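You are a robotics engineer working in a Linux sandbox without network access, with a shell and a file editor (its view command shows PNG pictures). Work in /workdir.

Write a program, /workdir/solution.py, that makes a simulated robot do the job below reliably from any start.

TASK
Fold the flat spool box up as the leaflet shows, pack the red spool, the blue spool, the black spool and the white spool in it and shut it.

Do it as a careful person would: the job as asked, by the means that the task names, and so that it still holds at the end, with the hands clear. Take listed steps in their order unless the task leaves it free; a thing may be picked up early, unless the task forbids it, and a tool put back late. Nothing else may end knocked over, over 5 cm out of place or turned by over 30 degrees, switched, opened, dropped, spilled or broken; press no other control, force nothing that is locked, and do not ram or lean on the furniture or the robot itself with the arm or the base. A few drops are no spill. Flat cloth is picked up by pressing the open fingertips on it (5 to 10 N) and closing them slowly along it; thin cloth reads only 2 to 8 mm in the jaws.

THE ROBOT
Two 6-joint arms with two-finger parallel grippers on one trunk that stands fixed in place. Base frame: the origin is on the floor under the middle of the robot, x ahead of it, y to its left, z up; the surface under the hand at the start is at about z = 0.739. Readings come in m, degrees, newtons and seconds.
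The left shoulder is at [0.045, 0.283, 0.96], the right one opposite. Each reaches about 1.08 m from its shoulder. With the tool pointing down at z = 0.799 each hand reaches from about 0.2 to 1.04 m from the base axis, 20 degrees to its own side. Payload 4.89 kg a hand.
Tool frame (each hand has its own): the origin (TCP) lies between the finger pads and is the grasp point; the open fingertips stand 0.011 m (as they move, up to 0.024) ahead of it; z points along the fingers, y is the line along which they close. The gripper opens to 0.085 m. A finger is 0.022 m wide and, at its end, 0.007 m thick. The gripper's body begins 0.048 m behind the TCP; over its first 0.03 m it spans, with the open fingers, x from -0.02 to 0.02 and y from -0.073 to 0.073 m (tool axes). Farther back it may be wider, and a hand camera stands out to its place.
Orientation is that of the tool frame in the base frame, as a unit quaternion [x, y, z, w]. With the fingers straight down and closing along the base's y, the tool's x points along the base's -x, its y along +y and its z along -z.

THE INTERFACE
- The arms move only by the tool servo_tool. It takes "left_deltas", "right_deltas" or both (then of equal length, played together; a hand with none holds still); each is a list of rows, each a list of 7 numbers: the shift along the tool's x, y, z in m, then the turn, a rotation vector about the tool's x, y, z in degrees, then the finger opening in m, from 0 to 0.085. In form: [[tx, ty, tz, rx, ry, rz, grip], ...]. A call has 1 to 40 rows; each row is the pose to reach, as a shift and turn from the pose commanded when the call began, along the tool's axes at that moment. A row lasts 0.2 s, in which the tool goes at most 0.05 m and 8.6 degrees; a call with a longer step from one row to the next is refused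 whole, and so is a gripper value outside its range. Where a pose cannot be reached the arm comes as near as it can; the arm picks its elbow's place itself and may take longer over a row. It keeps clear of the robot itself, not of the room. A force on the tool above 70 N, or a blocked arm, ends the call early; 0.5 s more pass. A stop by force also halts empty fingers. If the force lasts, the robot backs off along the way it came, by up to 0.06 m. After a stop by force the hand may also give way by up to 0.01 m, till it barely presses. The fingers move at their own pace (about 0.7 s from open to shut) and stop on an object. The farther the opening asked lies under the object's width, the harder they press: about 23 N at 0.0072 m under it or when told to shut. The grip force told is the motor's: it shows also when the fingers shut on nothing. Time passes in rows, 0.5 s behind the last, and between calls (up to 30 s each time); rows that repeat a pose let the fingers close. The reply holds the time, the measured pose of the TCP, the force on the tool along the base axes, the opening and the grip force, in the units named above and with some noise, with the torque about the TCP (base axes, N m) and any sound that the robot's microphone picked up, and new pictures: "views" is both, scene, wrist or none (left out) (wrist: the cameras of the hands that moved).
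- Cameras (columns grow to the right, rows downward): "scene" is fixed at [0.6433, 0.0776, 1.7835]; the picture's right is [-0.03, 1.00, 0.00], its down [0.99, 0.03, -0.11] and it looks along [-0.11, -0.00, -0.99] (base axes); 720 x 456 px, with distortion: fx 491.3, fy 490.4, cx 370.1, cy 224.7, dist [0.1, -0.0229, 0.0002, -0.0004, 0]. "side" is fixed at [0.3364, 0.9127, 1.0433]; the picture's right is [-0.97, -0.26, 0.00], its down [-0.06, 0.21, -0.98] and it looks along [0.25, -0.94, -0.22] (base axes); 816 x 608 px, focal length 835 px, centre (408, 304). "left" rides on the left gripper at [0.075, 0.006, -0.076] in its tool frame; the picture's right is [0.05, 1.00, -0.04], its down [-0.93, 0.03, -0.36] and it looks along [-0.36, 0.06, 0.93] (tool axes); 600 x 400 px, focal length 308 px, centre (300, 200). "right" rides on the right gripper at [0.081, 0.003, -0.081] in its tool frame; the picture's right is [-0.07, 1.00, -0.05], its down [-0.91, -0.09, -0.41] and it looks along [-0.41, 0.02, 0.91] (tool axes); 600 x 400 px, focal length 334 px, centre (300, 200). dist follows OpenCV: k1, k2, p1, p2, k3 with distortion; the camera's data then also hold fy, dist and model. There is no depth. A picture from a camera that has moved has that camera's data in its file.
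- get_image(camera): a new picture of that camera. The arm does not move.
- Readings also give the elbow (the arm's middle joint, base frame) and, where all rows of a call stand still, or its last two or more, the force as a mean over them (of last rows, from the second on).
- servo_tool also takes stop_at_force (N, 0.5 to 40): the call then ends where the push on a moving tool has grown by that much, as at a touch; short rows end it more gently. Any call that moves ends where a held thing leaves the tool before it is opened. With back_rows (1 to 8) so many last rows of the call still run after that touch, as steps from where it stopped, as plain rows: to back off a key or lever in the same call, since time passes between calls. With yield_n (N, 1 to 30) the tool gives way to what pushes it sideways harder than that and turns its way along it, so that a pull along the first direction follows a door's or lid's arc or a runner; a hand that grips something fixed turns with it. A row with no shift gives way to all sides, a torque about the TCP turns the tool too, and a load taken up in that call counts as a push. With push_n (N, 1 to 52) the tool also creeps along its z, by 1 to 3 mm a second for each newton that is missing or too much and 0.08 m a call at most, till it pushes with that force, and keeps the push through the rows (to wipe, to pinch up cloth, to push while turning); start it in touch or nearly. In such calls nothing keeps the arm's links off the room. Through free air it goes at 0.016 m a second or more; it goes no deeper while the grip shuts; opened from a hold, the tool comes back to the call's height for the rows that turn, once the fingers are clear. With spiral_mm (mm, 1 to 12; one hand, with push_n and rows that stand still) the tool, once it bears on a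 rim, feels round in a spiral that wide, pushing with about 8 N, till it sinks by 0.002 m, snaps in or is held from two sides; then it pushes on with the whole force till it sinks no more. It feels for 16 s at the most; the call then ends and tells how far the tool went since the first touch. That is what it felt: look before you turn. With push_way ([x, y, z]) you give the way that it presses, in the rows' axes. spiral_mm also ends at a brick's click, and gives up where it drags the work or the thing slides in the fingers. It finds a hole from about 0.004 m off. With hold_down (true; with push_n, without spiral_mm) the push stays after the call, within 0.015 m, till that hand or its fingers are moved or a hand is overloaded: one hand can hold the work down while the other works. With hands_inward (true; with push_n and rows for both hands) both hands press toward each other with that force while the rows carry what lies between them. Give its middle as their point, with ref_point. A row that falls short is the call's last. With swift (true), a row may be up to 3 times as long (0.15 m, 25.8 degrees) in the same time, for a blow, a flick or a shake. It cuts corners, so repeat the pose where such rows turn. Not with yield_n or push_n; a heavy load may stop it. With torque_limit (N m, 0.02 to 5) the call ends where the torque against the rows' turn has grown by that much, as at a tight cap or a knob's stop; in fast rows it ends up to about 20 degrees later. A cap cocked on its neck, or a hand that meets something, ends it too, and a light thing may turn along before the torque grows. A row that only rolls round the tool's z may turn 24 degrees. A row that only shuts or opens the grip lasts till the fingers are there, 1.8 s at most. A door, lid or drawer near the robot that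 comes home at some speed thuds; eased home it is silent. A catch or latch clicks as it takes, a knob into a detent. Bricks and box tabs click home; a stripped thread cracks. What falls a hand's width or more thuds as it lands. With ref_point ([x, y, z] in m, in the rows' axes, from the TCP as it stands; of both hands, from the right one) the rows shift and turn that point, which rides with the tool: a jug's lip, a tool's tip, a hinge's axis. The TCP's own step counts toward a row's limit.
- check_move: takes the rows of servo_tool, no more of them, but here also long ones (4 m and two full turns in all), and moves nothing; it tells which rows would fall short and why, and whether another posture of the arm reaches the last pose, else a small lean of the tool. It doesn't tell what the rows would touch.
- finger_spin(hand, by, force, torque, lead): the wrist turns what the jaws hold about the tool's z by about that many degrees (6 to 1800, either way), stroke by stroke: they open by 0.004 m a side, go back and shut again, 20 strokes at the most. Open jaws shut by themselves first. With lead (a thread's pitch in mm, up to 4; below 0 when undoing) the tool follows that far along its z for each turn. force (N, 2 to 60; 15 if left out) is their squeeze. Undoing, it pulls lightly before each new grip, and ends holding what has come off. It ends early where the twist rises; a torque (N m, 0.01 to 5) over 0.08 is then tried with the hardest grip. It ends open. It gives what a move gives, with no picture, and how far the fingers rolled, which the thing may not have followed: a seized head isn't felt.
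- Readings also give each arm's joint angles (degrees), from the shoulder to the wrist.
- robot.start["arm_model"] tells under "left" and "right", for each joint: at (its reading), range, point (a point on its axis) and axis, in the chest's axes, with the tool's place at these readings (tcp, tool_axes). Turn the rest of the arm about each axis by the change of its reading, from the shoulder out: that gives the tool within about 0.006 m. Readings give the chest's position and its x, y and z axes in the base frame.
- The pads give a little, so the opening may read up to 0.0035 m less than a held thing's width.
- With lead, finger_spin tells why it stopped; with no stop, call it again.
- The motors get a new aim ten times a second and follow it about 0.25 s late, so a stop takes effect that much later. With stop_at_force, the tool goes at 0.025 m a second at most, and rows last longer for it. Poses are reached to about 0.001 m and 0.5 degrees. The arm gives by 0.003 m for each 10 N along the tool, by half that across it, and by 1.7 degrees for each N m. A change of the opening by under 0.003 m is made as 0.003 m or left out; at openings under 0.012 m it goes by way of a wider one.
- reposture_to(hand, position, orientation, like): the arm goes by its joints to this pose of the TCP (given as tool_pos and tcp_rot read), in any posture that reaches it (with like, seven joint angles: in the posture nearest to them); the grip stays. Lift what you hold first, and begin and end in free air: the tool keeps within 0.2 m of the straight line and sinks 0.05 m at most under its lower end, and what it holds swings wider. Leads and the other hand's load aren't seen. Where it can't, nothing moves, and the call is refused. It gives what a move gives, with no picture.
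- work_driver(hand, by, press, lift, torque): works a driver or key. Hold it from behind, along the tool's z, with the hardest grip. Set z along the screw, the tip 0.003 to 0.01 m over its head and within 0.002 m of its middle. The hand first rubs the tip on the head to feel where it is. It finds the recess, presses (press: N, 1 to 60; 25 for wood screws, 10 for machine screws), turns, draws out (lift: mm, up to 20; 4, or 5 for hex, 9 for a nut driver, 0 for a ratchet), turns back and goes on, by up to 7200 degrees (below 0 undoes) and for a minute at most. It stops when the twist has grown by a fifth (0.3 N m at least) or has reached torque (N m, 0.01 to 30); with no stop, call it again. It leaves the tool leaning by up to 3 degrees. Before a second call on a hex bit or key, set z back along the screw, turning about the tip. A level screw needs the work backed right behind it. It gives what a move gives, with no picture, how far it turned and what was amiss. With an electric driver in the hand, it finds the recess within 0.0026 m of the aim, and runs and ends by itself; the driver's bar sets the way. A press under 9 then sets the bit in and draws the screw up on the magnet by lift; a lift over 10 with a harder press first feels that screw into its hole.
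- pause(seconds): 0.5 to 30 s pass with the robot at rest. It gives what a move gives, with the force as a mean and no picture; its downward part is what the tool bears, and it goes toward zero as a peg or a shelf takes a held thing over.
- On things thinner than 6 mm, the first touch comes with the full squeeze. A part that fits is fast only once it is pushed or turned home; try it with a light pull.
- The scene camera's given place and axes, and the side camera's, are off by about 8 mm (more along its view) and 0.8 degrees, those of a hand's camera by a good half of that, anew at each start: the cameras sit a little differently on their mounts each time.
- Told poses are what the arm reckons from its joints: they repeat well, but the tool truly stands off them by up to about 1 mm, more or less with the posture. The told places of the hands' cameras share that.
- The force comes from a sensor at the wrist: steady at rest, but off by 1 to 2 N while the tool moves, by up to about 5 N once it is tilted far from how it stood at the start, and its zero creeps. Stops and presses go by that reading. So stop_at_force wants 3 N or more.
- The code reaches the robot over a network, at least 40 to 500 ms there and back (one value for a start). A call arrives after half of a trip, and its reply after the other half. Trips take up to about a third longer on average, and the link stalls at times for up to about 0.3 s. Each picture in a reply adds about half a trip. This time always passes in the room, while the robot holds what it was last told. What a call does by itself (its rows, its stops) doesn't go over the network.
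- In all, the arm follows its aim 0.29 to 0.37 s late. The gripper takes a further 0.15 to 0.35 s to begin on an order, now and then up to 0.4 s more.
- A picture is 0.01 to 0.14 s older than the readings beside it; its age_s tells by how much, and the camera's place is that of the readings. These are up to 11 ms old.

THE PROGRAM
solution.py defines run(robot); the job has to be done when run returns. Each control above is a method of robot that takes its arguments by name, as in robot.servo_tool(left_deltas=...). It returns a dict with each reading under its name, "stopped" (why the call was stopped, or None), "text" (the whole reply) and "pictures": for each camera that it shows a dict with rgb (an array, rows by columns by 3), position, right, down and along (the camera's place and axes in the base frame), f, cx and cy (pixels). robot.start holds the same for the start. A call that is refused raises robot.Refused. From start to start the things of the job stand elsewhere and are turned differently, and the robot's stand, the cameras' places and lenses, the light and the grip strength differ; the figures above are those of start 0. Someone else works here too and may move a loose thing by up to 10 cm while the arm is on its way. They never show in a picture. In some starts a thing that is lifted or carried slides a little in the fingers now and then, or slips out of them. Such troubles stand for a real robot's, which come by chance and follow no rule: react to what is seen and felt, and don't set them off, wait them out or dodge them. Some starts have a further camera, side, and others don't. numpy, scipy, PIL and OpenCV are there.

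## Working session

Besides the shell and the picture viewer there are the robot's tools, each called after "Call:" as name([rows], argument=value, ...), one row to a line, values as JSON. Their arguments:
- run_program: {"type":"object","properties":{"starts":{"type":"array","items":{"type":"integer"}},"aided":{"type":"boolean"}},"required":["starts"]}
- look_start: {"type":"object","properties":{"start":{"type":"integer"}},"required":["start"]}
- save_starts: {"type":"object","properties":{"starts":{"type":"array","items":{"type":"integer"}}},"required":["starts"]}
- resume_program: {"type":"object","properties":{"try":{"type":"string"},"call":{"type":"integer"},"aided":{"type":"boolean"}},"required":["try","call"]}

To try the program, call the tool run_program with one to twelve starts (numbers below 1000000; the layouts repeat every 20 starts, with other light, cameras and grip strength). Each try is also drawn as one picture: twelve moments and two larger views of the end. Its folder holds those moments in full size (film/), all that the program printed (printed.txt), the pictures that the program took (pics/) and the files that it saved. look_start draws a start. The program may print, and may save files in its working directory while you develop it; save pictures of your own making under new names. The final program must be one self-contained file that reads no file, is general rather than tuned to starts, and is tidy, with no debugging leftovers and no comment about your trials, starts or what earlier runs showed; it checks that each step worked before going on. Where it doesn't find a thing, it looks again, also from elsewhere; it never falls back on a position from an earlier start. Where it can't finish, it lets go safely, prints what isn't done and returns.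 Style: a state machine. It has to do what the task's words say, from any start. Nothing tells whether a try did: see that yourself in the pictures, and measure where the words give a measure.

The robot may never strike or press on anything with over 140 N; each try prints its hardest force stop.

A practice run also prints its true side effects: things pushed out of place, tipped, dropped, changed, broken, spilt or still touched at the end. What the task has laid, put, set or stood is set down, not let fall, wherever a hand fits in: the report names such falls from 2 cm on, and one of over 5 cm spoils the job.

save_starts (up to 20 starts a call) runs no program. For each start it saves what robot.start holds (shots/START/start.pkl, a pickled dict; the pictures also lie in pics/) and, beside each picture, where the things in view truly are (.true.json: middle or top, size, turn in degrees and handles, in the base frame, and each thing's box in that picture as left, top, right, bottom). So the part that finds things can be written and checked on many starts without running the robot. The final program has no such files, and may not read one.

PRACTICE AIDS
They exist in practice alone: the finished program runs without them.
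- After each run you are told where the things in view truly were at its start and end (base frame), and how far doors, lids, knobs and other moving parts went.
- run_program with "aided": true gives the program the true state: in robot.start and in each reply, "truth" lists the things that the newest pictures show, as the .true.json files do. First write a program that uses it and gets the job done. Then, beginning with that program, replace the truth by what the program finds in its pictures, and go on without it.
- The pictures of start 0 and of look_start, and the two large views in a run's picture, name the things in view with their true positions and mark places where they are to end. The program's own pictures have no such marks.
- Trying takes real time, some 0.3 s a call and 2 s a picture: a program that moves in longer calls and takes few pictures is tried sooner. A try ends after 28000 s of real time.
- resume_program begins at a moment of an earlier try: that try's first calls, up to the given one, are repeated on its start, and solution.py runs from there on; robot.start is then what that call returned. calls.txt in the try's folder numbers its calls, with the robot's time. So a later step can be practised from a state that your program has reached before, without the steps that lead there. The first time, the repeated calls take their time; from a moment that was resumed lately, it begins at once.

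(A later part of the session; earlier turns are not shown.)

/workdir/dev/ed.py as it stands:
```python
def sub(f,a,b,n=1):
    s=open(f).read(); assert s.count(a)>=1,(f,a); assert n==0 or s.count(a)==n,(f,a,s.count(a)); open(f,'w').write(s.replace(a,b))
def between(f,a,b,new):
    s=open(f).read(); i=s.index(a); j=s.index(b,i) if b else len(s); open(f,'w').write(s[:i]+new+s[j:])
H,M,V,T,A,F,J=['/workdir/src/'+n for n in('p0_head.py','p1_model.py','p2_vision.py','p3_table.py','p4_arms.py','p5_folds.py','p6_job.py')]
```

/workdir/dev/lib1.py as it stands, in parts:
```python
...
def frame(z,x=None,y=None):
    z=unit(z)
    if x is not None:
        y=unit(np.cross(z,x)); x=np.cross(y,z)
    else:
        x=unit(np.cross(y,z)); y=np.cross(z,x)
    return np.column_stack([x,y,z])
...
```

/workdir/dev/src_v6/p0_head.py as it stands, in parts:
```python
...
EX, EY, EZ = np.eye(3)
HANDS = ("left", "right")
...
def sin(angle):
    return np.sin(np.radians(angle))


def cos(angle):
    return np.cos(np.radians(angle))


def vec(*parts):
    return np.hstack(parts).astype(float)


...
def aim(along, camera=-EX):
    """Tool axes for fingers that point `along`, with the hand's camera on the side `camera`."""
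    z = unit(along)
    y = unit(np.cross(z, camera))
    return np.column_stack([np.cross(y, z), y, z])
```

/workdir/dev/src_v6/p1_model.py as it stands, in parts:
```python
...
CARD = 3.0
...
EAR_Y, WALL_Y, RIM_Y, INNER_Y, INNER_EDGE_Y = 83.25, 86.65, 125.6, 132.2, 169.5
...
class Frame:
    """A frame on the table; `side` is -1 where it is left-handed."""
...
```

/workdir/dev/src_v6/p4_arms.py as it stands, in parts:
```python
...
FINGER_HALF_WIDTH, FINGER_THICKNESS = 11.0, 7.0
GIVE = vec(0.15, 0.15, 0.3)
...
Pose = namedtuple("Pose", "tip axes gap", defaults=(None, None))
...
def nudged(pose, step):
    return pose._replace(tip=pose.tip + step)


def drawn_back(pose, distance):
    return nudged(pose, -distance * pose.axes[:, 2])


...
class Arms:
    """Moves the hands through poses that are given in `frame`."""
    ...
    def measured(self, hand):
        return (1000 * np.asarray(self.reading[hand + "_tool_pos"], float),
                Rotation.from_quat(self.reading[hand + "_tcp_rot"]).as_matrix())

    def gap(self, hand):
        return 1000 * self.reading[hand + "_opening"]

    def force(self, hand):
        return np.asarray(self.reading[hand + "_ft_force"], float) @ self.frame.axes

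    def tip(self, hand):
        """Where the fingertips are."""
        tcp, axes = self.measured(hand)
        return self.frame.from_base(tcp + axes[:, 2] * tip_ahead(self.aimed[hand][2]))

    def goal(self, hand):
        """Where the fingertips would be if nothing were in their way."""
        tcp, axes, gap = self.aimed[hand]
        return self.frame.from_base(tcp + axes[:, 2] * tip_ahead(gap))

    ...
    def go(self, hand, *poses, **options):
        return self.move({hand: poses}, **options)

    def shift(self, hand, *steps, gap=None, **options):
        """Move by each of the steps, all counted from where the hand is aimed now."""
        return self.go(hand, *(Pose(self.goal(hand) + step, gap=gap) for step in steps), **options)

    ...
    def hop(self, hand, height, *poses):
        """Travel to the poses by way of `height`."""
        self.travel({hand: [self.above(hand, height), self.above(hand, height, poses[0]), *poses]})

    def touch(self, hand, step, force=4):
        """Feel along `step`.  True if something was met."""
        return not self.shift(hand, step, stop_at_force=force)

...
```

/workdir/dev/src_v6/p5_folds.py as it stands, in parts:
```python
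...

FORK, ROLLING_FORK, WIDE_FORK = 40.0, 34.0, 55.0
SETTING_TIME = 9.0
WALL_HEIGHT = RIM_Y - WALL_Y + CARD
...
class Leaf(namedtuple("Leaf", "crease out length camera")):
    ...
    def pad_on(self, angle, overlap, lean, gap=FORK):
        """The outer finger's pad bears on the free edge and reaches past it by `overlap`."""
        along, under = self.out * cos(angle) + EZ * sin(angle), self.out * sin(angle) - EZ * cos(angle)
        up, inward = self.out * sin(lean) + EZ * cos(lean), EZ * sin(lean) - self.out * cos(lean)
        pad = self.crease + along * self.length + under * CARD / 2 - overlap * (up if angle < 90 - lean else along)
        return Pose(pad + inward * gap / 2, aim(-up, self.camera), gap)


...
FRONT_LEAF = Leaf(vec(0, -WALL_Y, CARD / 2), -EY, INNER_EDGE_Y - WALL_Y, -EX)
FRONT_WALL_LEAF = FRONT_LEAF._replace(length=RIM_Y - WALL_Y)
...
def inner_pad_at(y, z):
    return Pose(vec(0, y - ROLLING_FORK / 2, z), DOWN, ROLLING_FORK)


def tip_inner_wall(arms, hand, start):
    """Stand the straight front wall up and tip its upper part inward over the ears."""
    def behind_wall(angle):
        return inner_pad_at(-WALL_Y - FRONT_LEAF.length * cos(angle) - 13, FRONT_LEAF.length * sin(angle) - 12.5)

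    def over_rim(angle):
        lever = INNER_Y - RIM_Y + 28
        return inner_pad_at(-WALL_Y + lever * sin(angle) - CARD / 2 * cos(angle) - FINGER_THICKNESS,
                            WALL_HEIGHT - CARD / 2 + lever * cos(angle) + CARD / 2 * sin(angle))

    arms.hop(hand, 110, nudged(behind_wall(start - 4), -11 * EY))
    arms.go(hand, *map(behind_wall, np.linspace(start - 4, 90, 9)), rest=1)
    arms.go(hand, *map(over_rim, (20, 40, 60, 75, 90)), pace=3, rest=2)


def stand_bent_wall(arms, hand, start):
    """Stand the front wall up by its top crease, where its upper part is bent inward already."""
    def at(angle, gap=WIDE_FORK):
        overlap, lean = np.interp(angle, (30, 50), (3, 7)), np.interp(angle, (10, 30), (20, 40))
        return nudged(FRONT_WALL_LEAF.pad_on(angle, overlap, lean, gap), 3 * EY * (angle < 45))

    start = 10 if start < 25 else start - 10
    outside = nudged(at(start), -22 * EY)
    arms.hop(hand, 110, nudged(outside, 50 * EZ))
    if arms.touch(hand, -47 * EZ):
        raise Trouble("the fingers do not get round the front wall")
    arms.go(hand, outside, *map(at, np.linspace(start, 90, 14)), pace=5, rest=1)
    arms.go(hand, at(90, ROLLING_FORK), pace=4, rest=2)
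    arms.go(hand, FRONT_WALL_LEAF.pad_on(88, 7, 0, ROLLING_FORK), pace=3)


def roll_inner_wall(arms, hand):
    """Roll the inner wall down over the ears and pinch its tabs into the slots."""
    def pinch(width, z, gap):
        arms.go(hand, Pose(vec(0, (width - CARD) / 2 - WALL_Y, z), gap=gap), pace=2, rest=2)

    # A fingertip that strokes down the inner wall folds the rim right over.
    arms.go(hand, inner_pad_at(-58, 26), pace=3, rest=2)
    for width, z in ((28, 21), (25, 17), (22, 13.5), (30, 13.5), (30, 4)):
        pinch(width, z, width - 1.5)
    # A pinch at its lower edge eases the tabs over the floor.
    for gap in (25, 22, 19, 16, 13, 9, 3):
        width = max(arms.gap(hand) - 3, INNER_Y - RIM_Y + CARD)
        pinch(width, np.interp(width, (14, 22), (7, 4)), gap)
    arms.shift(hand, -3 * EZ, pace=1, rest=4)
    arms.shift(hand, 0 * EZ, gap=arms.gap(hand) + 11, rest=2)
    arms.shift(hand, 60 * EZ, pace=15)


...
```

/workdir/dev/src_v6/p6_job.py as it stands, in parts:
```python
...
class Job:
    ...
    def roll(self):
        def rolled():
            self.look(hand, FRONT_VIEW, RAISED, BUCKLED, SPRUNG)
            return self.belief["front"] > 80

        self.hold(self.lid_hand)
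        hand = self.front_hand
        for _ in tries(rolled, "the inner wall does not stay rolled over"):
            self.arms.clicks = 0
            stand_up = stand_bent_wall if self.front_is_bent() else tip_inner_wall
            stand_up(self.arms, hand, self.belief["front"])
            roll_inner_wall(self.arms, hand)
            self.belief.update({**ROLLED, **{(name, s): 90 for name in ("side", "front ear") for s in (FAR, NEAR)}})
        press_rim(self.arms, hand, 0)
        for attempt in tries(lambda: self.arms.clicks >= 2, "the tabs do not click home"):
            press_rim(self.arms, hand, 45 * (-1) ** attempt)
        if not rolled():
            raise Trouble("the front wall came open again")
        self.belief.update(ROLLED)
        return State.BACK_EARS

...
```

View /tmp/m.png

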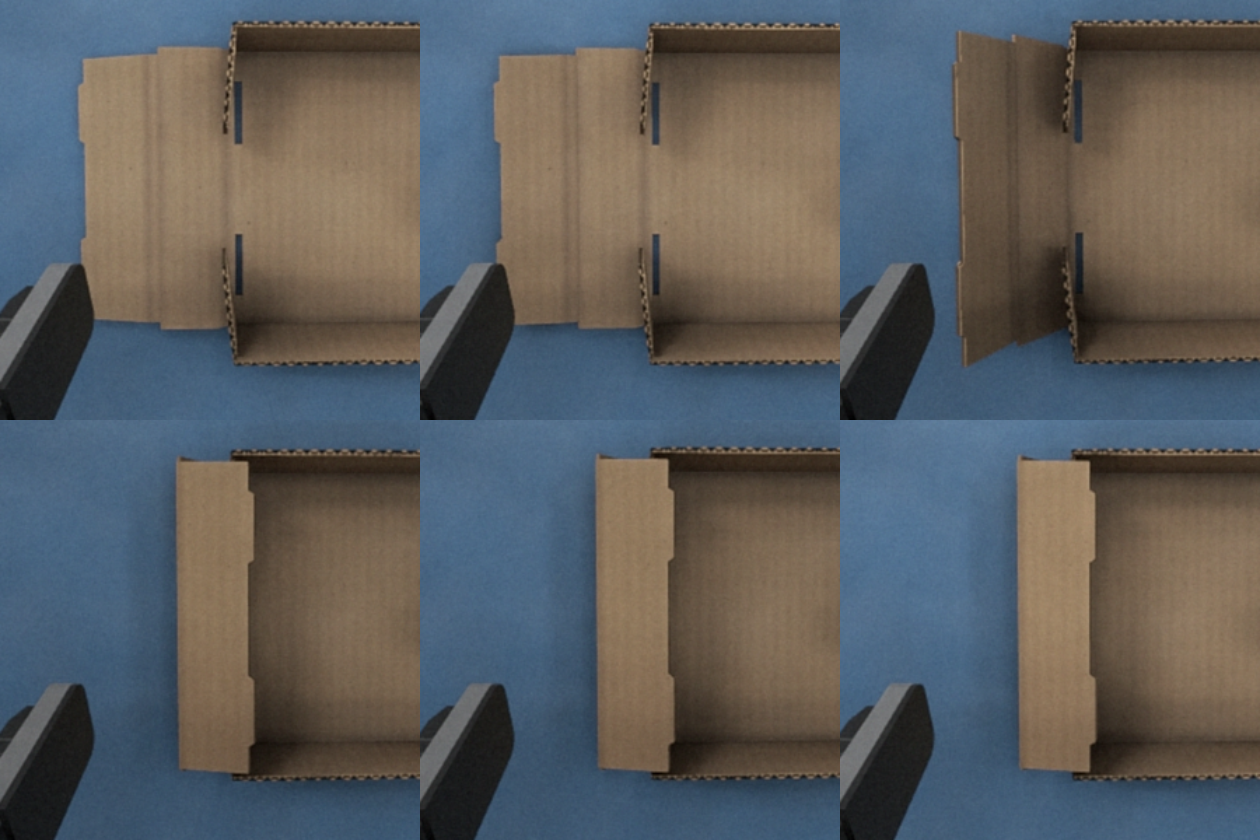

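```bash
cd /workdir && cat > solution.py <<'E'
def run(robot):
    r=robot.get_image(camera='right')
    print({t['name'].replace('flat spool box ',''):t.get('now') for t in r['truth']})
    print([ (t['name'],t.get('centre'),t.get('yaw')) for t in r['truth'] if t['name']=='flat spool box'])
E
```

```text
(no output)
```

Call:
resume_program(try="047_start115", call=146, aided=true)

```text
start 115: the program ran to its end; ended at 354 s after 1 calls; force stops 0; side effects: reel box is still touched; picture: runs/048_start115/film.png
truly, at the start (base frame, m): flat spool box middle [0.71, -0.219, 0.735], turned 6.0 degrees; red spool middle [0.691, 0.228, 0.747], turned -103.0 degrees; flat spool box inside top [0.71, -0.217, 0.737], turned 6.0 degrees; blue spool middle [0.526, -0.356, 0.747], turned 78.0 degrees; black spool middle [0.788, 0.211, 0.747], turned -39.0 degrees; white spool middle [0.727, -0.429, 0.747], turned -117.0 degrees; flat spool box left front ear middle [0.62, -0.336, 0.735], turned to 0.0 degrees (shut 90.0, open 0.0); flat spool box lid flap middle [0.679, 0.084, 0.735], turned to 0.0 degrees (shut 90.0, open 0.0); flat spool box left lid wing middle [0.597, -0.019, 0.735], turned to 0.0 degrees (shut 90.0, open 0.0); flat spool box left side middle [0.609, -0.229, 0.735], turned to 0.0 degrees (shut 90.0, open 0.0); flat spool box inner wall middle [0.725, -0.369, 0.735], turned to 0.0 degrees (shut 90.0, open 0.0); flat spool box wall top middle [0.723, -0.347, 0.735], turned to 0.0 degrees (shut 90.0, open 0.0); flat spool box lid middle [0.689, -0.012, 0.735], turned to 0.0 degrees (shut 90.0, open 0.0); flat spool box front wall middle [0.721, -0.324, 0.735], turned to -0.0 degrees (shut 90.0, open 0.0); flat spool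 box left back ear middle [0.599, -0.124, 0.735], turned to 0.0 degrees (shut 90.0, open 0.0); flat spool box right lid wing middle [0.78, 0.0, 0.735], turned to 0.0 degrees (shut 90.0, open 0.0)
truly, at the end (base frame, m): flat spool box middle [0.662, -0.069, 0.735], turned 0.0 degrees; red spool middle [0.817, -0.443, 0.747], turned -102.0 degrees; flat spool box inside top [0.662, -0.068, 0.737], turned 0.0 degrees; blue spool middle [0.526, -0.356, 0.747], turned 78.0 degrees; black spool middle [0.592, -0.423, 0.747], turned -39.0 degrees; white spool middle [0.727, -0.429, 0.747], turned -117.0 degrees; flat spool box back wall middle [0.663, 0.037, 0.735], turned to 0.0 degrees (shut 90.0, open 0.0); flat spool box right back ear middle [0.751, 0.035, 0.754], turned to -8.3 degrees (shut 90.0, open 0.0); flat spool box left back ear middle [0.574, 0.036, 0.754], turned to -13.0 degrees (shut 90.0, open 0.0); flat spool box right side middle [0.747, -0.07, 0.755], turned to 81.2 degrees (shut 90.0, open 0.0); flat spool box left side middle [0.578, -0.069, 0.755], turned to 82.6 degrees (shut 90.0, open 0.0); flat spool box inner wall middle [0.661, -0.196, 0.786], turned to 2.2 degrees (shut 90.0, open 0.0); flat spool box lid middle [0.664, 0.138, 0.736], turned to -0.0 degrees (shut 90.0, open 0.0); flat spool box wall top middle [0.661, -0.185, 0.766], turned to 14.2 degrees (shut 90.0, open 0.0); flat spool box right front ear middle [0.722, -0.156, 0.758], turned to 83.8 degrees (shut 90.0, open 0.0); flat spool box front wall middle [0.661, -0.17, 0.75], turned to 45.4 degrees (shut 90.0, open 0.0)
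truly, parts that move: flat spool box left front ear turns from 90 (shut) to 0 (open) degrees: 0 at the start, -27.9 to 143.6 on the way, 84.8 at the end; flat spool box lid flap turns from 90 (shut) to 0 (open) degrees: 0 at the start, 0 to 0 on the way, 0 at the end; flat spool box left lid wing turns from 90 (shut) to 0 (open) degrees: 0 at the start, 0 to 0 on the way, 0 at the end; flat spool box left side turns from 90 (shut) to 0 (open) degrees: 0 at the start, 0 to 146.2 on the way, 82.6 at the end; flat spool box inner wall turns from 90 (shut) to 0 (open) degrees: 0 at the start, 0 to 15 on the way, 2.2 at the end; flat spool box wall top turns from 90 (shut) to 0 (open) degrees: 0 at the start, 0 to 34.7 on the way, 14.2 at the end; flat spool box lid turns from 90 (shut) to 0 (open) degrees: 0 at the start, 0 to 0 on the way, -0 at the end; flat spool box front wall turns from 90 (shut) to 0 (open) degrees: -0 at the start, -0 to 90.5 on the way, 45.4 at the end
{'flat spool box': None, 'red spool': None, 'inside': None, 'blue spool': None, 'black spool': None, 'white spool': None, 'back wall': 0.0, 'right back ear': -8.3, 'left back ear': -13.0, 'right side': 81.2, 'left side': 82.6, 'inner wall': 2.2, 'lid': -0.0, 'wall top': 14.2, 'right front ear': 83.8, 'front wall': 45.4}
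[('flat spool box', [0.662, -0.069, 0.735], 0.0)]
```

```bash
cd /workdir && cat > solution.py <<'E'
def run(robot):
    r=robot.get_image(camera='right')
    T={t['name'].replace('flat spool box ',''):t.get('now') for t in r['truth']}
    print([T.get(k) for k in('front wall','wall top','inner wall')],r['right_tool_pos'],r['right_ft_force'],r['right_opening'])
    robot.get_image(camera='side');robot.get_image(camera='left')
E
sed -n '146,168p' runs/047_start115/calls.txt | awk '{printf "%s:%.1f ", $1, $2-p; p=$2}'; echo; grep -h -A20 "tip_inner_wall" runs/043_start15/log.txt | head -21| awk '{printf "%s:%.0f ", $1, $2-p; p=$2}'; ls runs/047_start115/film
```

```text
146:354.1 147:0.3 148:2.8 149:2.7 150:5.8 151:2.3 152:1.7 153:1.4 154:2.1 155:1.7 156:2.1 157:1.5 158:2.1 159:2.1 160:1.9 161:1.4 162:1.5 163:1.3 164:2.3 165:2.1 166:1.6 167:2.7 168:0.1 
148:376 149:3 150:6 151:2 152:2 153:2 154:3 155:1 156:3 157:1 158:1 159:2 160:1 161:2 162:3 163:1 164:2 165:2 166:2 167:3 168:0 00_0s.png
01_39s.png
02_93s.png
03_140s.png
04_202s.png
05_289s.png
06_454s.png
07_606s.png
08_750s.png
09_850s.png
10_1030s.png
11_1201s.png
```

Call:
resume_program(try="047_start115", call=150, aided=true)

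```text
start 115: the program crashed; ended at 366 s after 1 calls; force stops 0; side effects: reel box is still touched; reel box inner is still touched; picture: runs/049_start115/film.png
truly, at the start (base frame, m): flat spool box middle [0.71, -0.219, 0.735], turned 6.0 degrees; red spool middle [0.691, 0.228, 0.747], turned -103.0 degrees; flat spool box inside top [0.71, -0.217, 0.737], turned 6.0 degrees; blue spool middle [0.526, -0.356, 0.747], turned 78.0 degrees; black spool middle [0.788, 0.211, 0.747], turned -39.0 degrees; white spool middle [0.727, -0.429, 0.747], turned -117.0 degrees; flat spool box left front ear middle [0.62, -0.336, 0.735], turned to 0.0 degrees (shut 90.0, open 0.0); flat spool box lid flap middle [0.679, 0.084, 0.735], turned to 0.0 degrees (shut 90.0, open 0.0); flat spool box left lid wing middle [0.597, -0.019, 0.735], turned to 0.0 degrees (shut 90.0, open 0.0); flat spool box left side middle [0.609, -0.229, 0.735], turned to 0.0 degrees (shut 90.0, open 0.0); flat spool box inner wall middle [0.725, -0.369, 0.735], turned to 0.0 degrees (shut 90.0, open 0.0); flat spool box wall top middle [0.723, -0.347, 0.735], turned to 0.0 degrees (shut 90.0, open 0.0); flat spool box lid middle [0.689, -0.012, 0.735], turned to 0.0 degrees (shut 90.0, open 0.0); flat spool box front wall middle [0.721, -0.324, 0.735], turned to -0.0 degrees (shut 90.0, open 0.0); flat spool box left back ear middle [0.599, -0.124, 0.735], turned to 0.0 degrees (shut 90.0, open 0.0); flat spool box right lid wing middle [0.78, 0.0, 0.735], turned to 0.0 degrees (shut 90.0, open 0.0)
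truly, at the end (base frame, m): flat spool box middle [0.662, -0.069, 0.735], turned 0.0 degrees; red spool middle [0.817, -0.443, 0.747], turned -102.0 degrees; flat spool box inside top [0.662, -0.068, 0.737], turned 0.0 degrees; blue spool middle [0.526, -0.356, 0.747], turned 78.0 degrees; black spool middle [0.592, -0.423, 0.747], turned -39.0 degrees; white spool middle [0.727, -0.429, 0.747], turned -117.0 degrees; flat spool box wall top middle [0.661, -0.152, 0.776], turned to 66.4 degrees (shut 90.0, open 0.0); flat spool box inner wall middle [0.662, -0.13, 0.778], turned to 19.8 degrees (shut 90.0, open 0.0); flat spool box back wall middle [0.663, 0.037, 0.735], turned to 0.0 degrees (shut 90.0, open 0.0); flat spool box front wall middle [0.661, -0.156, 0.755], turned to 91.5 degrees (shut 90.0, open 0.0); flat spool box right front ear middle [0.722, -0.148, 0.757], turned to 101.5 degrees (shut 90.0, open 0.0); flat spool box left front ear middle [0.601, -0.147, 0.757], turned to 101.4 degrees (shut 90.0, open 0.0); flat spool box right back ear middle [0.75, 0.035, 0.754], turned to -8.3 degrees (shut 90.0, open 0.0); flat spool box left back ear middle [0.574, 0.036, 0.754], turned to -13.0 degrees (shut 90.0, open 0.0); flat spool box right side middle [0.746, -0.07, 0.755], turned to 83.4 degrees (shut 90.0, open 0.0); flat spool box left side middle [0.578, -0.069, 0.755], turned to 83.4 degrees (shut 90.0, open 0.0)
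truly, parts that move: flat spool box left front ear turns from 90 (shut) to 0 (open) degrees: 0 at the start, 0 to 101.4 on the way, 101.4 at the end; flat spool box lid flap turns from 90 (shut) to 0 (open) degrees: 0 at the start, 0 to 0 on the way, 0 at the end; flat spool box left lid wing turns from 90 (shut) to 0 (open) degrees: 0 at the start, 0 to 0 on the way, 0 at the end; flat spool box left side turns from 90 (shut) to 0 (open) degrees: 0 at the start, 0 to 83.4 on the way, 83.4 at the end; flat spool box inner wall turns from 90 (shut) to 0 (open) degrees: 0 at the start, 0 to 19.8 on the way, 19.8 at the end; flat spool box wall top turns from 90 (shut) to 0 (open) degrees: 0 at the start, 0 to 66.4 on the way, 66.4 at the end; flat spool box lid turns from 90 (shut) to 0 (open) degrees: 0 at the start, 0 to 0 on the way, -0 at the end; flat spool box front wall turns from 90 (shut) to 0 (open) degrees: -0 at the start, -0 to 91.5 on the way, 91.5 at the end
Traceback (most recent call last):
  File "solution.py", line 4, in run
    print([T.get(k) for k in('front wall','wall top','inner wall')],r['right_tool_pos'],r['right_ft_force'],r['right_opening'])
                                                                    ~^^^^^^^^^^^^^^^^^^
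KeyError: 'right_tool_pos'
```

```bash
cd /workdir && cat > dev/exphead.py <<'E'
np.set_printoptions(precision=1,suppress=True,linewidth=200)
def setup(robot,x,y,z,yaw,side=1):
    arms=Arms(robot); arms.frame=Frame(x,y,z,yaw,side)
    for h in HANDS:
        p,R=arms.measured(h); arms.aimed[h]=(p-R@(np.dot(arms.reading[h+'_ft_force'],R)*GIVE),R,arms.aimed[h][2])
    mv=arms.move; n=[0]
    def show(h,tag=''):
        q=robot.get_image(camera='left'); U={t['name'].replace('flat spool box ',''):t for t in q['truth']}
        if not all(k in U for k in('wall top','inner wall')):
            q=robot.get_image(camera='right'); U.update({t['name'].replace('flat spool box ',''):t for t in q['truth']})
        n[0]+=1; r=arms.reading
        print(n[0],h[0],' '.join(f"{arms.tip(h)[1:]} F{arms.force(h)[1:]} g{arms.gap(h):.1f} >".split()),*[round(U[k]['now']) if k in U else '-' for k in('front wall','wall top','inner wall','left front ear','right front ear')],'STOP'*bool(r.get('stopped')),'CLICK'*r['text'].count('click'),tag)
    def move(paths,*a,**k):
        r=mv(paths,*a,**k)
        if arms.trace: show(next(iter(paths)))
        return r
    arms.move=move; arms.show=show; arms.trace=True
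    return arms
E
cat > dev/exp.py <<'E'
import sys,glob
s=''.join(open(f).read() for f in sorted(glob.glob('/workdir/src/p[0-5]*.py')))+open('/workdir/dev/exphead.py').read()+sys.stdin.read()
compile(s,'s','exec'); open('/workdir/solution.py','w').write(s)
E
python3 dev/exp.py <<'E'
def run(robot):
    arms=setup(robot,662.2,-69.3,733.8,-0.4); h='right'
    arms.aimed[h]=arms.aimed[h][:2]+(34,)
    arms.show(h,str(arms.goal(h)))
    off=arms.goal(h)-vec(0,-76.05,42.0); print('frame offset',off)
    arms.frame.origin+=arms.frame.axes@off
    roll_inner_wall(arms,h)
E
```

```text
(no output)
```

Call:
resume_program(try="047_start115", call=150, aided=true)

```text
start 115: the program ran to its end; ended at 395 s after 33 calls; force stops 0; side effects: reel box is still touched; picture: runs/050_start115/film.png
truly, at the start (base frame, m): flat spool box middle [0.71, -0.219, 0.735], turned 6.0 degrees; red spool middle [0.691, 0.228, 0.747], turned -103.0 degrees; flat spool box inside top [0.71, -0.217, 0.737], turned 6.0 degrees; blue spool middle [0.526, -0.356, 0.747], turned 78.0 degrees; black spool middle [0.788, 0.211, 0.747], turned -39.0 degrees; white spool middle [0.727, -0.429, 0.747], turned -117.0 degrees; flat spool box left front ear middle [0.62, -0.336, 0.735], turned to 0.0 degrees (shut 90.0, open 0.0); flat spool box lid flap middle [0.679, 0.084, 0.735], turned to 0.0 degrees (shut 90.0, open 0.0); flat spool box left lid wing middle [0.597, -0.019, 0.735], turned to 0.0 degrees (shut 90.0, open 0.0); flat spool box left side middle [0.609, -0.229, 0.735], turned to 0.0 degrees (shut 90.0, open 0.0); flat spool box inner wall middle [0.725, -0.369, 0.735], turned to 0.0 degrees (shut 90.0, open 0.0); flat spool box wall top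 middle [0.723, -0.347, 0.735], turned to 0.0 degrees (shut 90.0, open 0.0); flat spool box lid middle [0.689, -0.012, 0.735], turned to 0.0 degrees (shut 90.0, open 0.0); flat spool box front wall middle [0.721, -0.324, 0.735], turned to -0.0 degrees (shut 90.0, open 0.0); flat spool box left back ear middle [0.599, -0.124, 0.735], turned to 0.0 degrees (shut 90.0, open 0.0); flat spool box right lid wing middle [0.78, 0.0, 0.735], turned to 0.0 degrees (shut 90.0, open 0.0)
truly, at the end (base frame, m): flat spool box middle [0.662, -0.069, 0.735], turned 0.0 degrees; red spool middle [0.817, -0.443, 0.747], turned -102.0 degrees; flat spool box inside top [0.662, -0.068, 0.737], turned 0.0 degrees; blue spool middle [0.526, -0.356, 0.747], turned 78.0 degrees; black spool middle [0.592, -0.423, 0.747], turned -39.0 degrees; white spool middle [0.727, -0.429, 0.747], turned -117.0 degrees; flat spool box inner wall middle [0.661, -0.168, 0.785], turned to 76.0 degrees (shut 90.0, open 0.0); flat spool box back wall middle [0.663, 0.037, 0.735], turned to 0.0 degrees (shut 90.0, open 0.0); flat spool box wall top middle [0.661, -0.181, 0.77], turned to 12.4 degrees (shut 90.0, open 0.0); flat spool box front wall middle [0.661, -0.168, 0.751], turned to 52.2 degrees (shut 90.0, open 0.0); flat spool box right front ear middle [0.721, -0.156, 0.757], turned to 83.9 degrees (shut 90.0, open 0.0); flat spool box left front ear middle [0.603, -0.154, 0.756], turned to 84.8 degrees (shut 90.0, open 0.0); flat spool box right back ear middle [0.749, 0.035, 0.754], turned to -8.3 degrees (shut 90.0, open 0.0); flat spool box left back ear middle [0.575, 0.036, 0.755], turned to -13.0 degrees (shut 90.0, open 0.0); flat spool box right side middle [0.745, -0.07, 0.755], turned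 to 85.2 degrees (shut 90.0, open 0.0); flat spool box left side middle [0.58, -0.069, 0.755], turned to 86.7 degrees (shut 90.0, open 0.0)
truly, parts that move: flat spool box left front ear turns from 90 (shut) to 0 (open) degrees: 0 at the start, 0 to 101.4 on the way, 84.8 at the end; flat spool box lid flap turns from 90 (shut) to 0 (open) degrees: 0 at the start, 0 to 0 on the way, 0 at the end; flat spool box left lid wing turns from 90 (shut) to 0 (open) degrees: 0 at the start, 0 to 0 on the way, 0 at the end; flat spool box left side turns from 90 (shut) to 0 (open) degrees: 0 at the start, 0 to 86.7 on the way, 86.7 at the end; flat spool box inner wall turns from 90 (shut) to 0 (open) degrees: 0 at the start, 0 to 129.8 on the way, 76 at the end; flat spool box wall top turns from 90 (shut) to 0 (open) degrees: 0 at the start, -2.8 to 66.7 on the way, 12.4 at the end; flat spool box lid turns from 90 (shut) to 0 (open) degrees: 0 at the start, 0 to 0 on the way, -0 at the end; flat spool box front wall turns from 90 (shut) to 0 (open) degrees: -0 at the start, -0 to 91.5 on the way, 52.2 at the end
1 r [-75.2 45.3] F[0.2 7.1] g34.4 > 92 66 20 101 102   [  0.2 -75.2  43.1]
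frame offset [0.2 0.9 1.1]
2 r [-74.7 27.3] F[1.5 7.7] g35.6 > 90 62 65 95 95   
3 r [-75.5 22.5] F[-1.8 7. ] g27.6 > 91 67 69 94 94   
4 r [-77.4 17.6] F[-3.7 4.6] g24.0 > 90 63 85 92 92   
5 r [-79.1 15.2] F[-3.6 7.4] g20.4 > 91 64 92 93 93   
6 r [-74.9 12.4] F[-1.4 3.4] g29.6 > 90 61 84 91 92   
7 r [-76.7 2.1] F[-4.8 0.6] g36.0 > 83 22 105 89 88   
8 r [-76.6 2. ] F[-9.5 1.2] g34.4 > 84 9 118 89 89   
9 r [-76.5 1.9] F[-6.3 0.4] g34.4 > 84 8 119 89 89   
10 r [-76.5 1.9] F[-5.5 0.3] g33.5 > 85 2 124 89 89   
11 r [-76.5 1.8] F[-5.7 0.3] g33.2 > 85 1 126 89 89   
12 r [-76.6 1.7] F[-3.8 0. ] g33.2 > 85 0 126 89 89   
13 r [-76.5 1.7] F[-4.1 0.2] g33.2 > 85 0 127 89 89   
14 r [-76.6 1.8] F[-4.1 0.3] g33.2 > 85 -1 128 89 89   
15 r [-76.3 1.4] F[-6.3 5. ] g32.4 > 86 -3 130 89 89   
16 r [-74.1 1.5] F[-0.6 5.3] g42.3 > 81 10 76 88 88   
17 r [-74.3 59.6] F[0.1 0.5] g44.8 > 52 12 76 85 84
```

```bash
cd /workdir && python3 dev/exp.py <<'E'
ROLLING_FORK=23.0
def run(robot):
    arms=setup(robot,662.4,-68.4,734.9,-0.4); hand='right'; start=44
    def behind_wall(angle):
        return inner_pad_at(-WALL_Y - FRONT_LEAF.length * cos(angle) - 13, FRONT_LEAF.length * sin(angle) - 12.5)
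    def over_rim(angle):
        lever = np.interp(angle,(20,90),(34,22))
        return inner_pad_at(-WALL_Y + lever * sin(angle) - CARD / 2 * cos(angle) - FINGER_THICKNESS,
                            WALL_HEIGHT - CARD / 2 + lever * cos(angle) + CARD / 2 * sin(angle))
    arms.hop(hand, 110, nudged(behind_wall(start - 4), -11 * EY))
    arms.go(hand, *map(behind_wall, np.linspace(start - 4, 90, 9)), rest=1)
    arms.go(hand, *map(over_rim, (20, 40, 60)), pace=3, rest=2)
    arms.go(hand, *map(over_rim, (75, 90)), pace=3, rest=2)
    for y,z in ((-70,35),(-67.5,29),(-65.5,23),(-65.5,18),(-65.5,13.5)):
        arms.go(hand,inner_pad_at(y,z),pace=2,rest=1)
    def pinch(width, z, gap):
        arms.go(hand, Pose(vec(0, (width - CARD) / 2 - WALL_Y, z), gap=gap), pace=2, rest=2)
    for width, z in ((30, 13.5), (30, 4)):
        pinch(width, z, width - 1.5)
    for gap in (25, 22, 19, 16, 13, 9, 3):
        width = max(arms.gap(hand) - 3, INNER_Y - RIM_Y + CARD)
        pinch(width, np.interp(width, (14, 22), (7, 4)), gap)
    arms.shift(hand, -3 * EZ, pace=1, rest=4)
    arms.shift(hand, 0 * EZ, gap=arms.gap(hand) + 11, rest=2)
    arms.shift(hand, 60 * EZ, pace=15)
E
```

```text
(no output)
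```

Call:
resume_program(try="047_start115", call=146, aided=true)

```text
start 115: the program ran to its end; ended at 399 s after 42 calls; force stops 0; side effects: reel box is still touched; picture: runs/051_start115/film.png
truly, at the start (base frame, m): flat spool box middle [0.71, -0.219, 0.735], turned 6.0 degrees; red spool middle [0.691, 0.228, 0.747], turned -103.0 degrees; flat spool box inside top [0.71, -0.217, 0.737], turned 6.0 degrees; blue spool middle [0.526, -0.356, 0.747], turned 78.0 degrees; black spool middle [0.788, 0.211, 0.747], turned -39.0 degrees; white spool middle [0.727, -0.429, 0.747], turned -117.0 degrees; flat spool box left front ear middle [0.62, -0.336, 0.735], turned to 0.0 degrees (shut 90.0, open 0.0); flat spool box lid flap middle [0.679, 0.084, 0.735], turned to 0.0 degrees (shut 90.0, open 0.0); flat spool box left lid wing middle [0.597, -0.019, 0.735], turned to 0.0 degrees (shut 90.0, open 0.0); flat spool box left side middle [0.609, -0.229, 0.735], turned to 0.0 degrees (shut 90.0, open 0.0); flat spool box inner wall middle [0.725, -0.369, 0.735], turned to 0.0 degrees (shut 90.0, open 0.0); flat spool box wall top middle [0.723, -0.347, 0.735], turned to 0.0 degrees (shut 90.0, open 0.0); flat spool box lid middle [0.689, -0.012, 0.735], turned to 0.0 degrees (shut 90.0, open 0.0); flat spool box front wall middle [0.721, -0.324, 0.735], turned to -0.0 degrees (shut 90.0, open 0.0); flat spool box left back ear middle [0.599, -0.124, 0.735], turned to 0.0 degrees (shut 90.0, open 0.0); flat spool box right lid wing middle [0.78, 0.0, 0.735], turned to 0.0 degrees (shut 90.0, open 0.0)
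truly, at the end (base frame, m): flat spool box middle [0.662, -0.069, 0.735], turned -1.0 degrees; red spool middle [0.817, -0.443, 0.747], turned -102.0 degrees; flat spool box inside top [0.662, -0.068, 0.737], turned -1.0 degrees; blue spool middle [0.526, -0.356, 0.747], turned 78.0 degrees; white spool middle [0.727, -0.429, 0.747], turned -117.0 degrees; flat spool box back wall middle [0.663, 0.037, 0.735], turned to 0.0 degrees (shut 90.0, open 0.0); flat spool box wall top middle [0.661, -0.153, 0.775], turned to 76.0 degrees (shut 90.0, open 0.0); flat spool box inner wall middle [0.661, -0.149, 0.757], turned to 102.6 degrees (shut 90.0, open 0.0); flat spool box front wall middle [0.661, -0.156, 0.755], turned to 89.4 degrees (shut 90.0, open 0.0); flat spool box left front ear middle [0.603, -0.152, 0.756], turned to 89.5 degrees (shut 90.0, open 0.0); flat spool box right front ear middle [0.719, -0.153, 0.756], turned to 89.5 degrees (shut 90.0, open 0.0); flat spool box right back ear middle [0.748, 0.035, 0.755], turned to -8.3 degrees (shut 90.0, open 0.0); flat spool box left back ear middle [0.576, 0.036, 0.755], turned to -13.0 degrees (shut 90.0, open 0.0); flat spool box right side middle [0.744, -0.07, 0.755], turned to 88.0 degrees (shut 90.0, open 0.0); flat spool box left side middle [0.58, -0.069, 0.755], turned to 88.0 degrees (shut 90.0, open 0.0); flat spool box lid middle [0.664, 0.138, 0.736], turned to -0.0 degrees (shut 90.0, open 0.0)
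truly, parts that move: flat spool box left front ear turns from 90 (shut) to 0 (open) degrees: 0 at the start, 0 to 96.6 on the way, 89.5 at the end; flat spool box lid flap turns from 90 (shut) to 0 (open) degrees: 0 at the start, 0 to 0 on the way, 0 at the end; flat spool box left lid wing turns from 90 (shut) to 0 (open) degrees: 0 at the start, 0 to 0 on the way, 0 at the end; flat spool box left side turns from 90 (shut) to 0 (open) degrees: 0 at the start, 0 to 91.2 on the way, 88 at the end; flat spool box inner wall turns from 90 (shut) to 0 (open) degrees: 0 at the start, 0 to 108.9 on the way, 102.6 at the end; flat spool box wall top turns from 90 (shut) to 0 (open) degrees: 0 at the start, 0 to 99.1 on the way, 76 at the end; flat spool box lid turns from 90 (shut) to 0 (open) degrees: 0 at the start, 0 to 0 on the way, -0 at the end; flat spool box front wall turns from 90 (shut) to 0 (open) degrees: -0 at the start, -0 to 91.3 on the way, 89.4 at the end
1 r [-185.6 40.7] F[0.7 0.4] g22.8 > 45 14 2 85 84   
2 r [-111.7 70.5] F[-1.2 0.6] g22.8 > 81 18 4 88 88   
3 r [-81.6 58. ] F[-0.6 6.1] g22.8 > 91 42 12 97 96   
4 r [-81.8 45.7] F[1.7 7.2] g23.2 > 86 72 13 95 96   
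5 r [-79.7 39.5] F[0.5 8.5] g22.8 > 88 86 13 96 97   
6 r [-77.9 33.2] F[0.8 8.8] g23.2 > 91 98 13 95 96   
7 r [-77.5 29.1] F[-3. 13.4] g24.8 > 91 99 26 94 95   
8 r [-77.5 21.9] F[-1.8 8.5] g24.0 > 91 99 38 94 94   
9 r [-77.4 17.4] F[-3.1 2.2] g24.4 > 91 99 45 93 93 STOP  
10 r [-74.9 15.3] F[-3.7 3.2] g30.0 > 90 97 41 90 90   
11 r [-75. 7.5] F[-3.9 6.4] g29.6 > 90 98 48 90 90   
12 r [-76.6 6.9] F[-4.9 6.4] g25.2 > 90 98 55 90 90   
13 r [-77.6 6.5] F[-1.9 3.8] g24.0 > 89 97 58 90 90   
14 r [-78.5 6.7] F[-3.5 4.7] g22.4 > 89 92 66 90 90   
15 r [-79.7 6.5] F[-4.4 1. ] g20.0 > 90 82 80 90 90   
16 r [-82.3 7.3] F[-6.6 1.6] g14.9 > 90 72 99 90 90   
17 r [-84.7 7.2] F[-4.9 0.4] g9.2 > 90 71 109 90 90   
18 r [-84.8 7.4] F[-2.2 0.2] g9.2 > 90 72 109 90 90   
19 r [-84.8 7.3] F[-2.1 5.8] g9.2 > 90 72 108 90 90   
20 r [-85.3 6.8] F[0.2 0.5] g19.6 > 90 75 103 90 90   
21 r [-83.7 64.8] F[0.1 0.2] g19.6 > 89 76 103 90 90
```

```bash
cd /workdir && cat > /tmp/common.py <<'E'
ROLLING_FORK=23.0
def finish(arms,hand):
    def pinch(width, z, gap):
        arms.go(hand, Pose(vec(0, (width - CARD) / 2 - WALL_Y, z), gap=gap), pace=2, rest=2)
    for width, z in ((30, 13.5), (30, 4)):
        pinch(width, z, width - 1.5)
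    for gap,z in ((25,4), (22,4), (19,5), (16,6), (13,8), (13,3), (9,3), (3,3)):
        width = max(arms.gap(hand) - 3, INNER_Y - RIM_Y + CARD)
        pinch(width, z, gap)
    arms.shift(hand, 0 * EZ, gap=arms.gap(hand) + 11, rest=2)
    arms.shift(hand, 60 * EZ, pace=15)
E
cat /tmp/common.py - <<'E' | python3 dev/exp.py
def run(robot):
    arms=setup(robot,662.4,-69.0,733.2,-0.4); hand='right'; start=50
    def at(angle, gap=WIDE_FORK):
        overlap, lean = np.interp(angle, (30, 50), (3, 7)), np.interp(angle, (10, 30), (20, 40))
        return nudged(FRONT_WALL_LEAF.pad_on(angle, overlap, lean, gap), 3 * EY * (angle < 45))
    start = 10 if start < 25 else start - 10
    outside = nudged(at(start), -22 * EY)
    arms.hop(hand, 110, nudged(outside, 50 * EZ))
    arms.touch(hand, -47 * EZ)
    arms.go(hand, outside, *map(at, np.linspace(start, 90, 14)), pace=5, rest=1)
    for g in (34,23,14):
        arms.go(hand, FRONT_WALL_LEAF.pad_on(90, 5, 40, g), pace=4, rest=2)
    for lean in (25,12,0):
        arms.go(hand, FRONT_WALL_LEAF.pad_on(89, 6, lean, 14), pace=3,rest=2)
    arms.go(hand, FRONT_WALL_LEAF.pad_on(89, 14, 0, 14), pace=2,rest=2)
    arms.go(hand, FRONT_WALL_LEAF.pad_on(89, 22, 0, 18), pace=2,rest=2)
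    arms.go(hand,inner_pad_at(-65.5,13.5),pace=2,rest=1)
    finish(arms,hand)
E
```

```text
(no output)
```

Call:
resume_program(try="047_start115", call=168, aided=true)

```text
start 115: the program ran to its end; ended at 446 s after 48 calls; force stops 0; side effects: reel box is still touched; picture: runs/052_start115/film.png
truly, at the start (base frame, m): flat spool box middle [0.71, -0.219, 0.735], turned 6.0 degrees; red spool middle [0.691, 0.228, 0.747], turned -103.0 degrees; flat spool box inside top [0.71, -0.217, 0.737], turned 6.0 degrees; blue spool middle [0.526, -0.356, 0.747], turned 78.0 degrees; black spool middle [0.788, 0.211, 0.747], turned -39.0 degrees; white spool middle [0.727, -0.429, 0.747], turned -117.0 degrees; flat spool box left front ear middle [0.62, -0.336, 0.735], turned to 0.0 degrees (shut 90.0, open 0.0); flat spool box lid flap middle [0.679, 0.084, 0.735], turned to 0.0 degrees (shut 90.0, open 0.0); flat spool box left lid wing middle [0.597, -0.019, 0.735], turned to 0.0 degrees (shut 90.0, open 0.0); flat spool box left side middle [0.609, -0.229, 0.735], turned to 0.0 degrees (shut 90.0, open 0.0); flat spool box inner wall middle [0.725, -0.369, 0.735], turned to 0.0 degrees (shut 90.0, open 0.0); flat spool box wall top middle [0.723, -0.347, 0.735], turned to 0.0 degrees (shut 90.0, open 0.0); flat spool box lid middle [0.689, -0.012, 0.735], turned to 0.0 degrees (shut 90.0, open 0.0); flat spool box front wall middle [0.721, -0.324, 0.735], turned to -0.0 degrees (shut 90.0, open 0.0); flat spool box left back ear middle [0.599, -0.124, 0.735], turned to 0.0 degrees (shut 90.0, open 0.0); flat spool box right lid wing middle [0.78, 0.0, 0.735], turned to 0.0 degrees (shut 90.0, open 0.0)
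truly, at the end (base frame, m): flat spool box middle [0.662, -0.069, 0.735], turned 0.0 degrees; red spool middle [0.817, -0.443, 0.747], turned -102.0 degrees; flat spool box inside top [0.662, -0.068, 0.737], turned 0.0 degrees; blue spool middle [0.526, -0.356, 0.747], turned 78.0 degrees; white spool middle [0.727, -0.429, 0.747], turned -117.0 degrees; flat spool box inner wall middle [0.662, -0.162, 0.78], turned to 71.0 degrees (shut 90.0, open 0.0); flat spool box back wall middle [0.663, 0.037, 0.736], turned to 0.1 degrees (shut 90.0, open 0.0); flat spool box wall top middle [0.661, -0.18, 0.77], turned to 36.6 degrees (shut 90.0, open 0.0); flat spool box front wall middle [0.661, -0.168, 0.751], turned to 52.3 degrees (shut 90.0, open 0.0); flat spool box right front ear middle [0.721, -0.156, 0.757], turned to 83.8 degrees (shut 90.0, open 0.0); flat spool box left front ear middle [0.603, -0.154, 0.756], turned to 84.8 degrees (shut 90.0, open 0.0); flat spool box right back ear middle [0.749, 0.035, 0.754], turned to -8.3 degrees (shut 90.0, open 0.0); flat spool box left back ear middle [0.576, 0.036, 0.755], turned to -13.0 degrees (shut 90.0, open 0.0); flat spool box right side middle [0.745, -0.07, 0.755], turned to 85.2 degrees (shut 90.0, open 0.0); flat spool box left side middle [0.58, -0.069, 0.755], turned to 87.1 degrees (shut 90.0, open 0.0); flat spool box lid middle [0.664, 0.138, 0.736], turned to -0.1 degrees (shut 90.0, open 0.0)
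truly, parts that move: flat spool box left front ear turns from 90 (shut) to 0 (open) degrees: 0 at the start, 0 to 101.4 on the way, 84.8 at the end; flat spool box lid flap turns from 90 (shut) to 0 (open) degrees: 0 at the start, 0 to 0 on the way, 0 at the end; flat spool box left lid wing turns from 90 (shut) to 0 (open) degrees: 0 at the start, 0 to 0 on the way, 0 at the end; flat spool box left side turns from 90 (shut) to 0 (open) degrees: 0 at the start, 0 to 87.2 on the way, 87.1 at the end; flat spool box inner wall turns from 90 (shut) to 0 (open) degrees: 0 at the start, 0 to 120.9 on the way, 71 at the end; flat spool box wall top turns from 90 (shut) to 0 (open) degrees: 0 at the start, 0 to 66.4 on the way, 36.6 at the end; flat spool box lid turns from 90 (shut) to 0 (open) degrees: 0 at the start, -0.1 to 0 on the way, -0.1 at the end; flat spool box front wall turns from 90 (shut) to 0 (open) degrees: -0 at the start, -0 to 91.5 on the way, 52.3 at the end
1 r [-111.8 89.3] F[0.6 0.6] g55.2 > 52 37 70 85 84   
2 r [-112.5 42.3] F[1.1 0.5] g55.2 > 52 37 70 85 84   
3 r [-67.8 51.1] F[-2.1 -0.1] g55.5 > 87 37 70 89 89   
4 r [-75.5 46.2] F[-1.5 -0.6] g34.0 > 88 36 70 89 89   
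5 r [-80.2 43.1] F[-1.1 0.6] g23.2 > 88 36 70 89 89   
6 r [-83.2 40.7] F[-0.1 2.4] g14.9 > 89 37 70 89 90   
7 r [-83. 38.2] F[-0.9 2.1] g14.9 > 87 46 80 89 89   
8 r [-82. 36.7] F[-1.7 1.7] g14.9 > 88 48 87 89 -   
9 r [-82.2 35.9] F[-0.9 2.9] g15.2 > 88 50 93 89 -   
10 r [-81.7 26.7] F[0.9 2.3] g23.6 > 87 51 96 89 -   
11 r [-81.4 21.3] F[-1.9 5.4] g15.2 > 90 54 110 90 -   
12 r [-77.4 14.2] F[-1.2 2.4] g23.6 > 89 52 102 89 -   
13 r [-74.2 14. ] F[-3.2 2. ] g29.1 > 89 48 97 90 -   
14 r [-74.4 4.4] F[-2.8 2.6] g29.1 > 89 47 97 90 -   
15 r [-76.8 4.3] F[-4.2 1.8] g24.4 > 90 47 106 90 -   
16 r [-78. 4.] F[-1.2 1.5] g22.4 > 89 47 110 90 -   
17 r [-79.3 4.2] F[-2. -0.7] g19.2 > 90 48 114 90 -   
18 r [-80.6 4.1] F[-2.1 -4.1] g16.4 > 90 49 118 90 -   
19 r [-82.5 6.9] F[-2.6 -2.5] g12.8 > 90 54 120 90 -   
20 r [-82.8 3.9] F[0.7 1. ] g12.0 > 90 56 119 90 90 STOP  
21 r [-83.6 3.9] F[0.5 2.4] g10.4 > 91 57 120 90 90 STOP  
22 r [-84.3 4. ] F[-1.2 1.4] g9.2 > 91 59 120 90 90   
23 r [-82.7 3.5] F[3. 0.5] g20.4 > 89 56 111 89 -   
24 r [-83.6 63.7] F[ 0.3 -0.5] g20.0 > 52 37 71 85 84
```

```bash
cd /workdir && cat > /tmp/e.py <<'E'
exec(open('dev/ed.py').read())
sub(F,"FORK, ROLLING_FORK, WIDE_FORK = 40.0, 34.0, 55.0","FORK, ROLLING_FORK, WIDE_FORK = 40.0, 23.0, 55.0")
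sub(F,'''    """Stand the straight front wall up and tip its upper part inward over the ears."""
''','''    """Stand the straight front wall up and tip its upper part inward, pressing close to the rim's outer crease."""
''')
sub(F,"        lever = INNER_Y - RIM_Y + 28\n","        lever = np.interp(angle, (20, 90), (34, 22))\n")
sub(F,'''def roll_inner_wall(arms, hand):
''','''def crease_rim(arms, hand, start):
    """Stand a front wall up that has sprung open, and fold its rim right over with the shut fingertips."""
    def at(front, rim):
        tilt = max(front + rim - 90, 35)
        ridge = (FRONT_LEAF.crease + (RIM_Y - WALL_Y) * vec(0, -cos(front), sin(front))
                 + (INNER_Y - RIM_Y) * vec(0, -cos(front + rim), sin(front + rim)))
        return drawn_back(Pose(ridge, aim(vec(0, cos(tilt), -sin(tilt))), 0), CARD / 2)

    arms.hop(hand, 110, drawn_back(at(start, 40), 25))
    arms.go(hand, *(at(a, 40) for a in np.linspace(start, 90, 9)), pace=4, rest=1)
    arms.go(hand, *(at(90, a) for a in np.linspace(40, 98, 15)), rest=25, push_n=24)
    arms.shift(hand, 30 * EZ, pace=5)


def roll_inner_wall(arms, hand):
''')
between(F,"    arms.go(hand, inner_pad_at(-58, 26), pace=3, rest=2)\n","    arms.shift(hand, 0 * EZ, gap=arms.gap(hand) + 11",
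'''    arms.go(hand, inner_pad_at(-67.5, 29), inner_pad_at(-65.5, 23), inner_pad_at(-65.5, 13.5), pace=2, rest=10)
    for z in (13.5, 4):
        pinch(30, z, 28.5)
    # A pinch at its lower edge eases the tabs over the floor, then draws them down into the slots.
    for gap, z in ((25, 4), (22, 4), (19, 5), (16, 6), (13, 8), (13, 3), (9, 3), (3, 3)):
        pinch(max(arms.gap(hand) - 3, INNER_Y - RIM_Y + CARD), z, gap)
''')
sub(F,'''    arms.go(hand, at(90, ROLLING_FORK), pace=4, rest=2)
''','''    for gap in (34, ROLLING_FORK):
        arms.go(hand, at(90, gap), pace=4, rest=2)
''')
sub(J,'''            stand_up = stand_bent_wall if''','''            if self.belief["inner"] > 25:
                crease_rim(self.arms, hand, self.belief["front"])
            stand_up = stand_bent_wall if''')
E
python3 /tmp/e.py; python3 dev/exp.py <<'E'
def run(robot):
    arms=setup(robot,662.4,-69.0,733.2,-0.4); hand='right'; start=48
    crease_rim(arms,hand,start)
    stand_bent_wall(arms,hand,start)
    roll_inner_wall(arms,hand)
E
```

```text
(no output)
```

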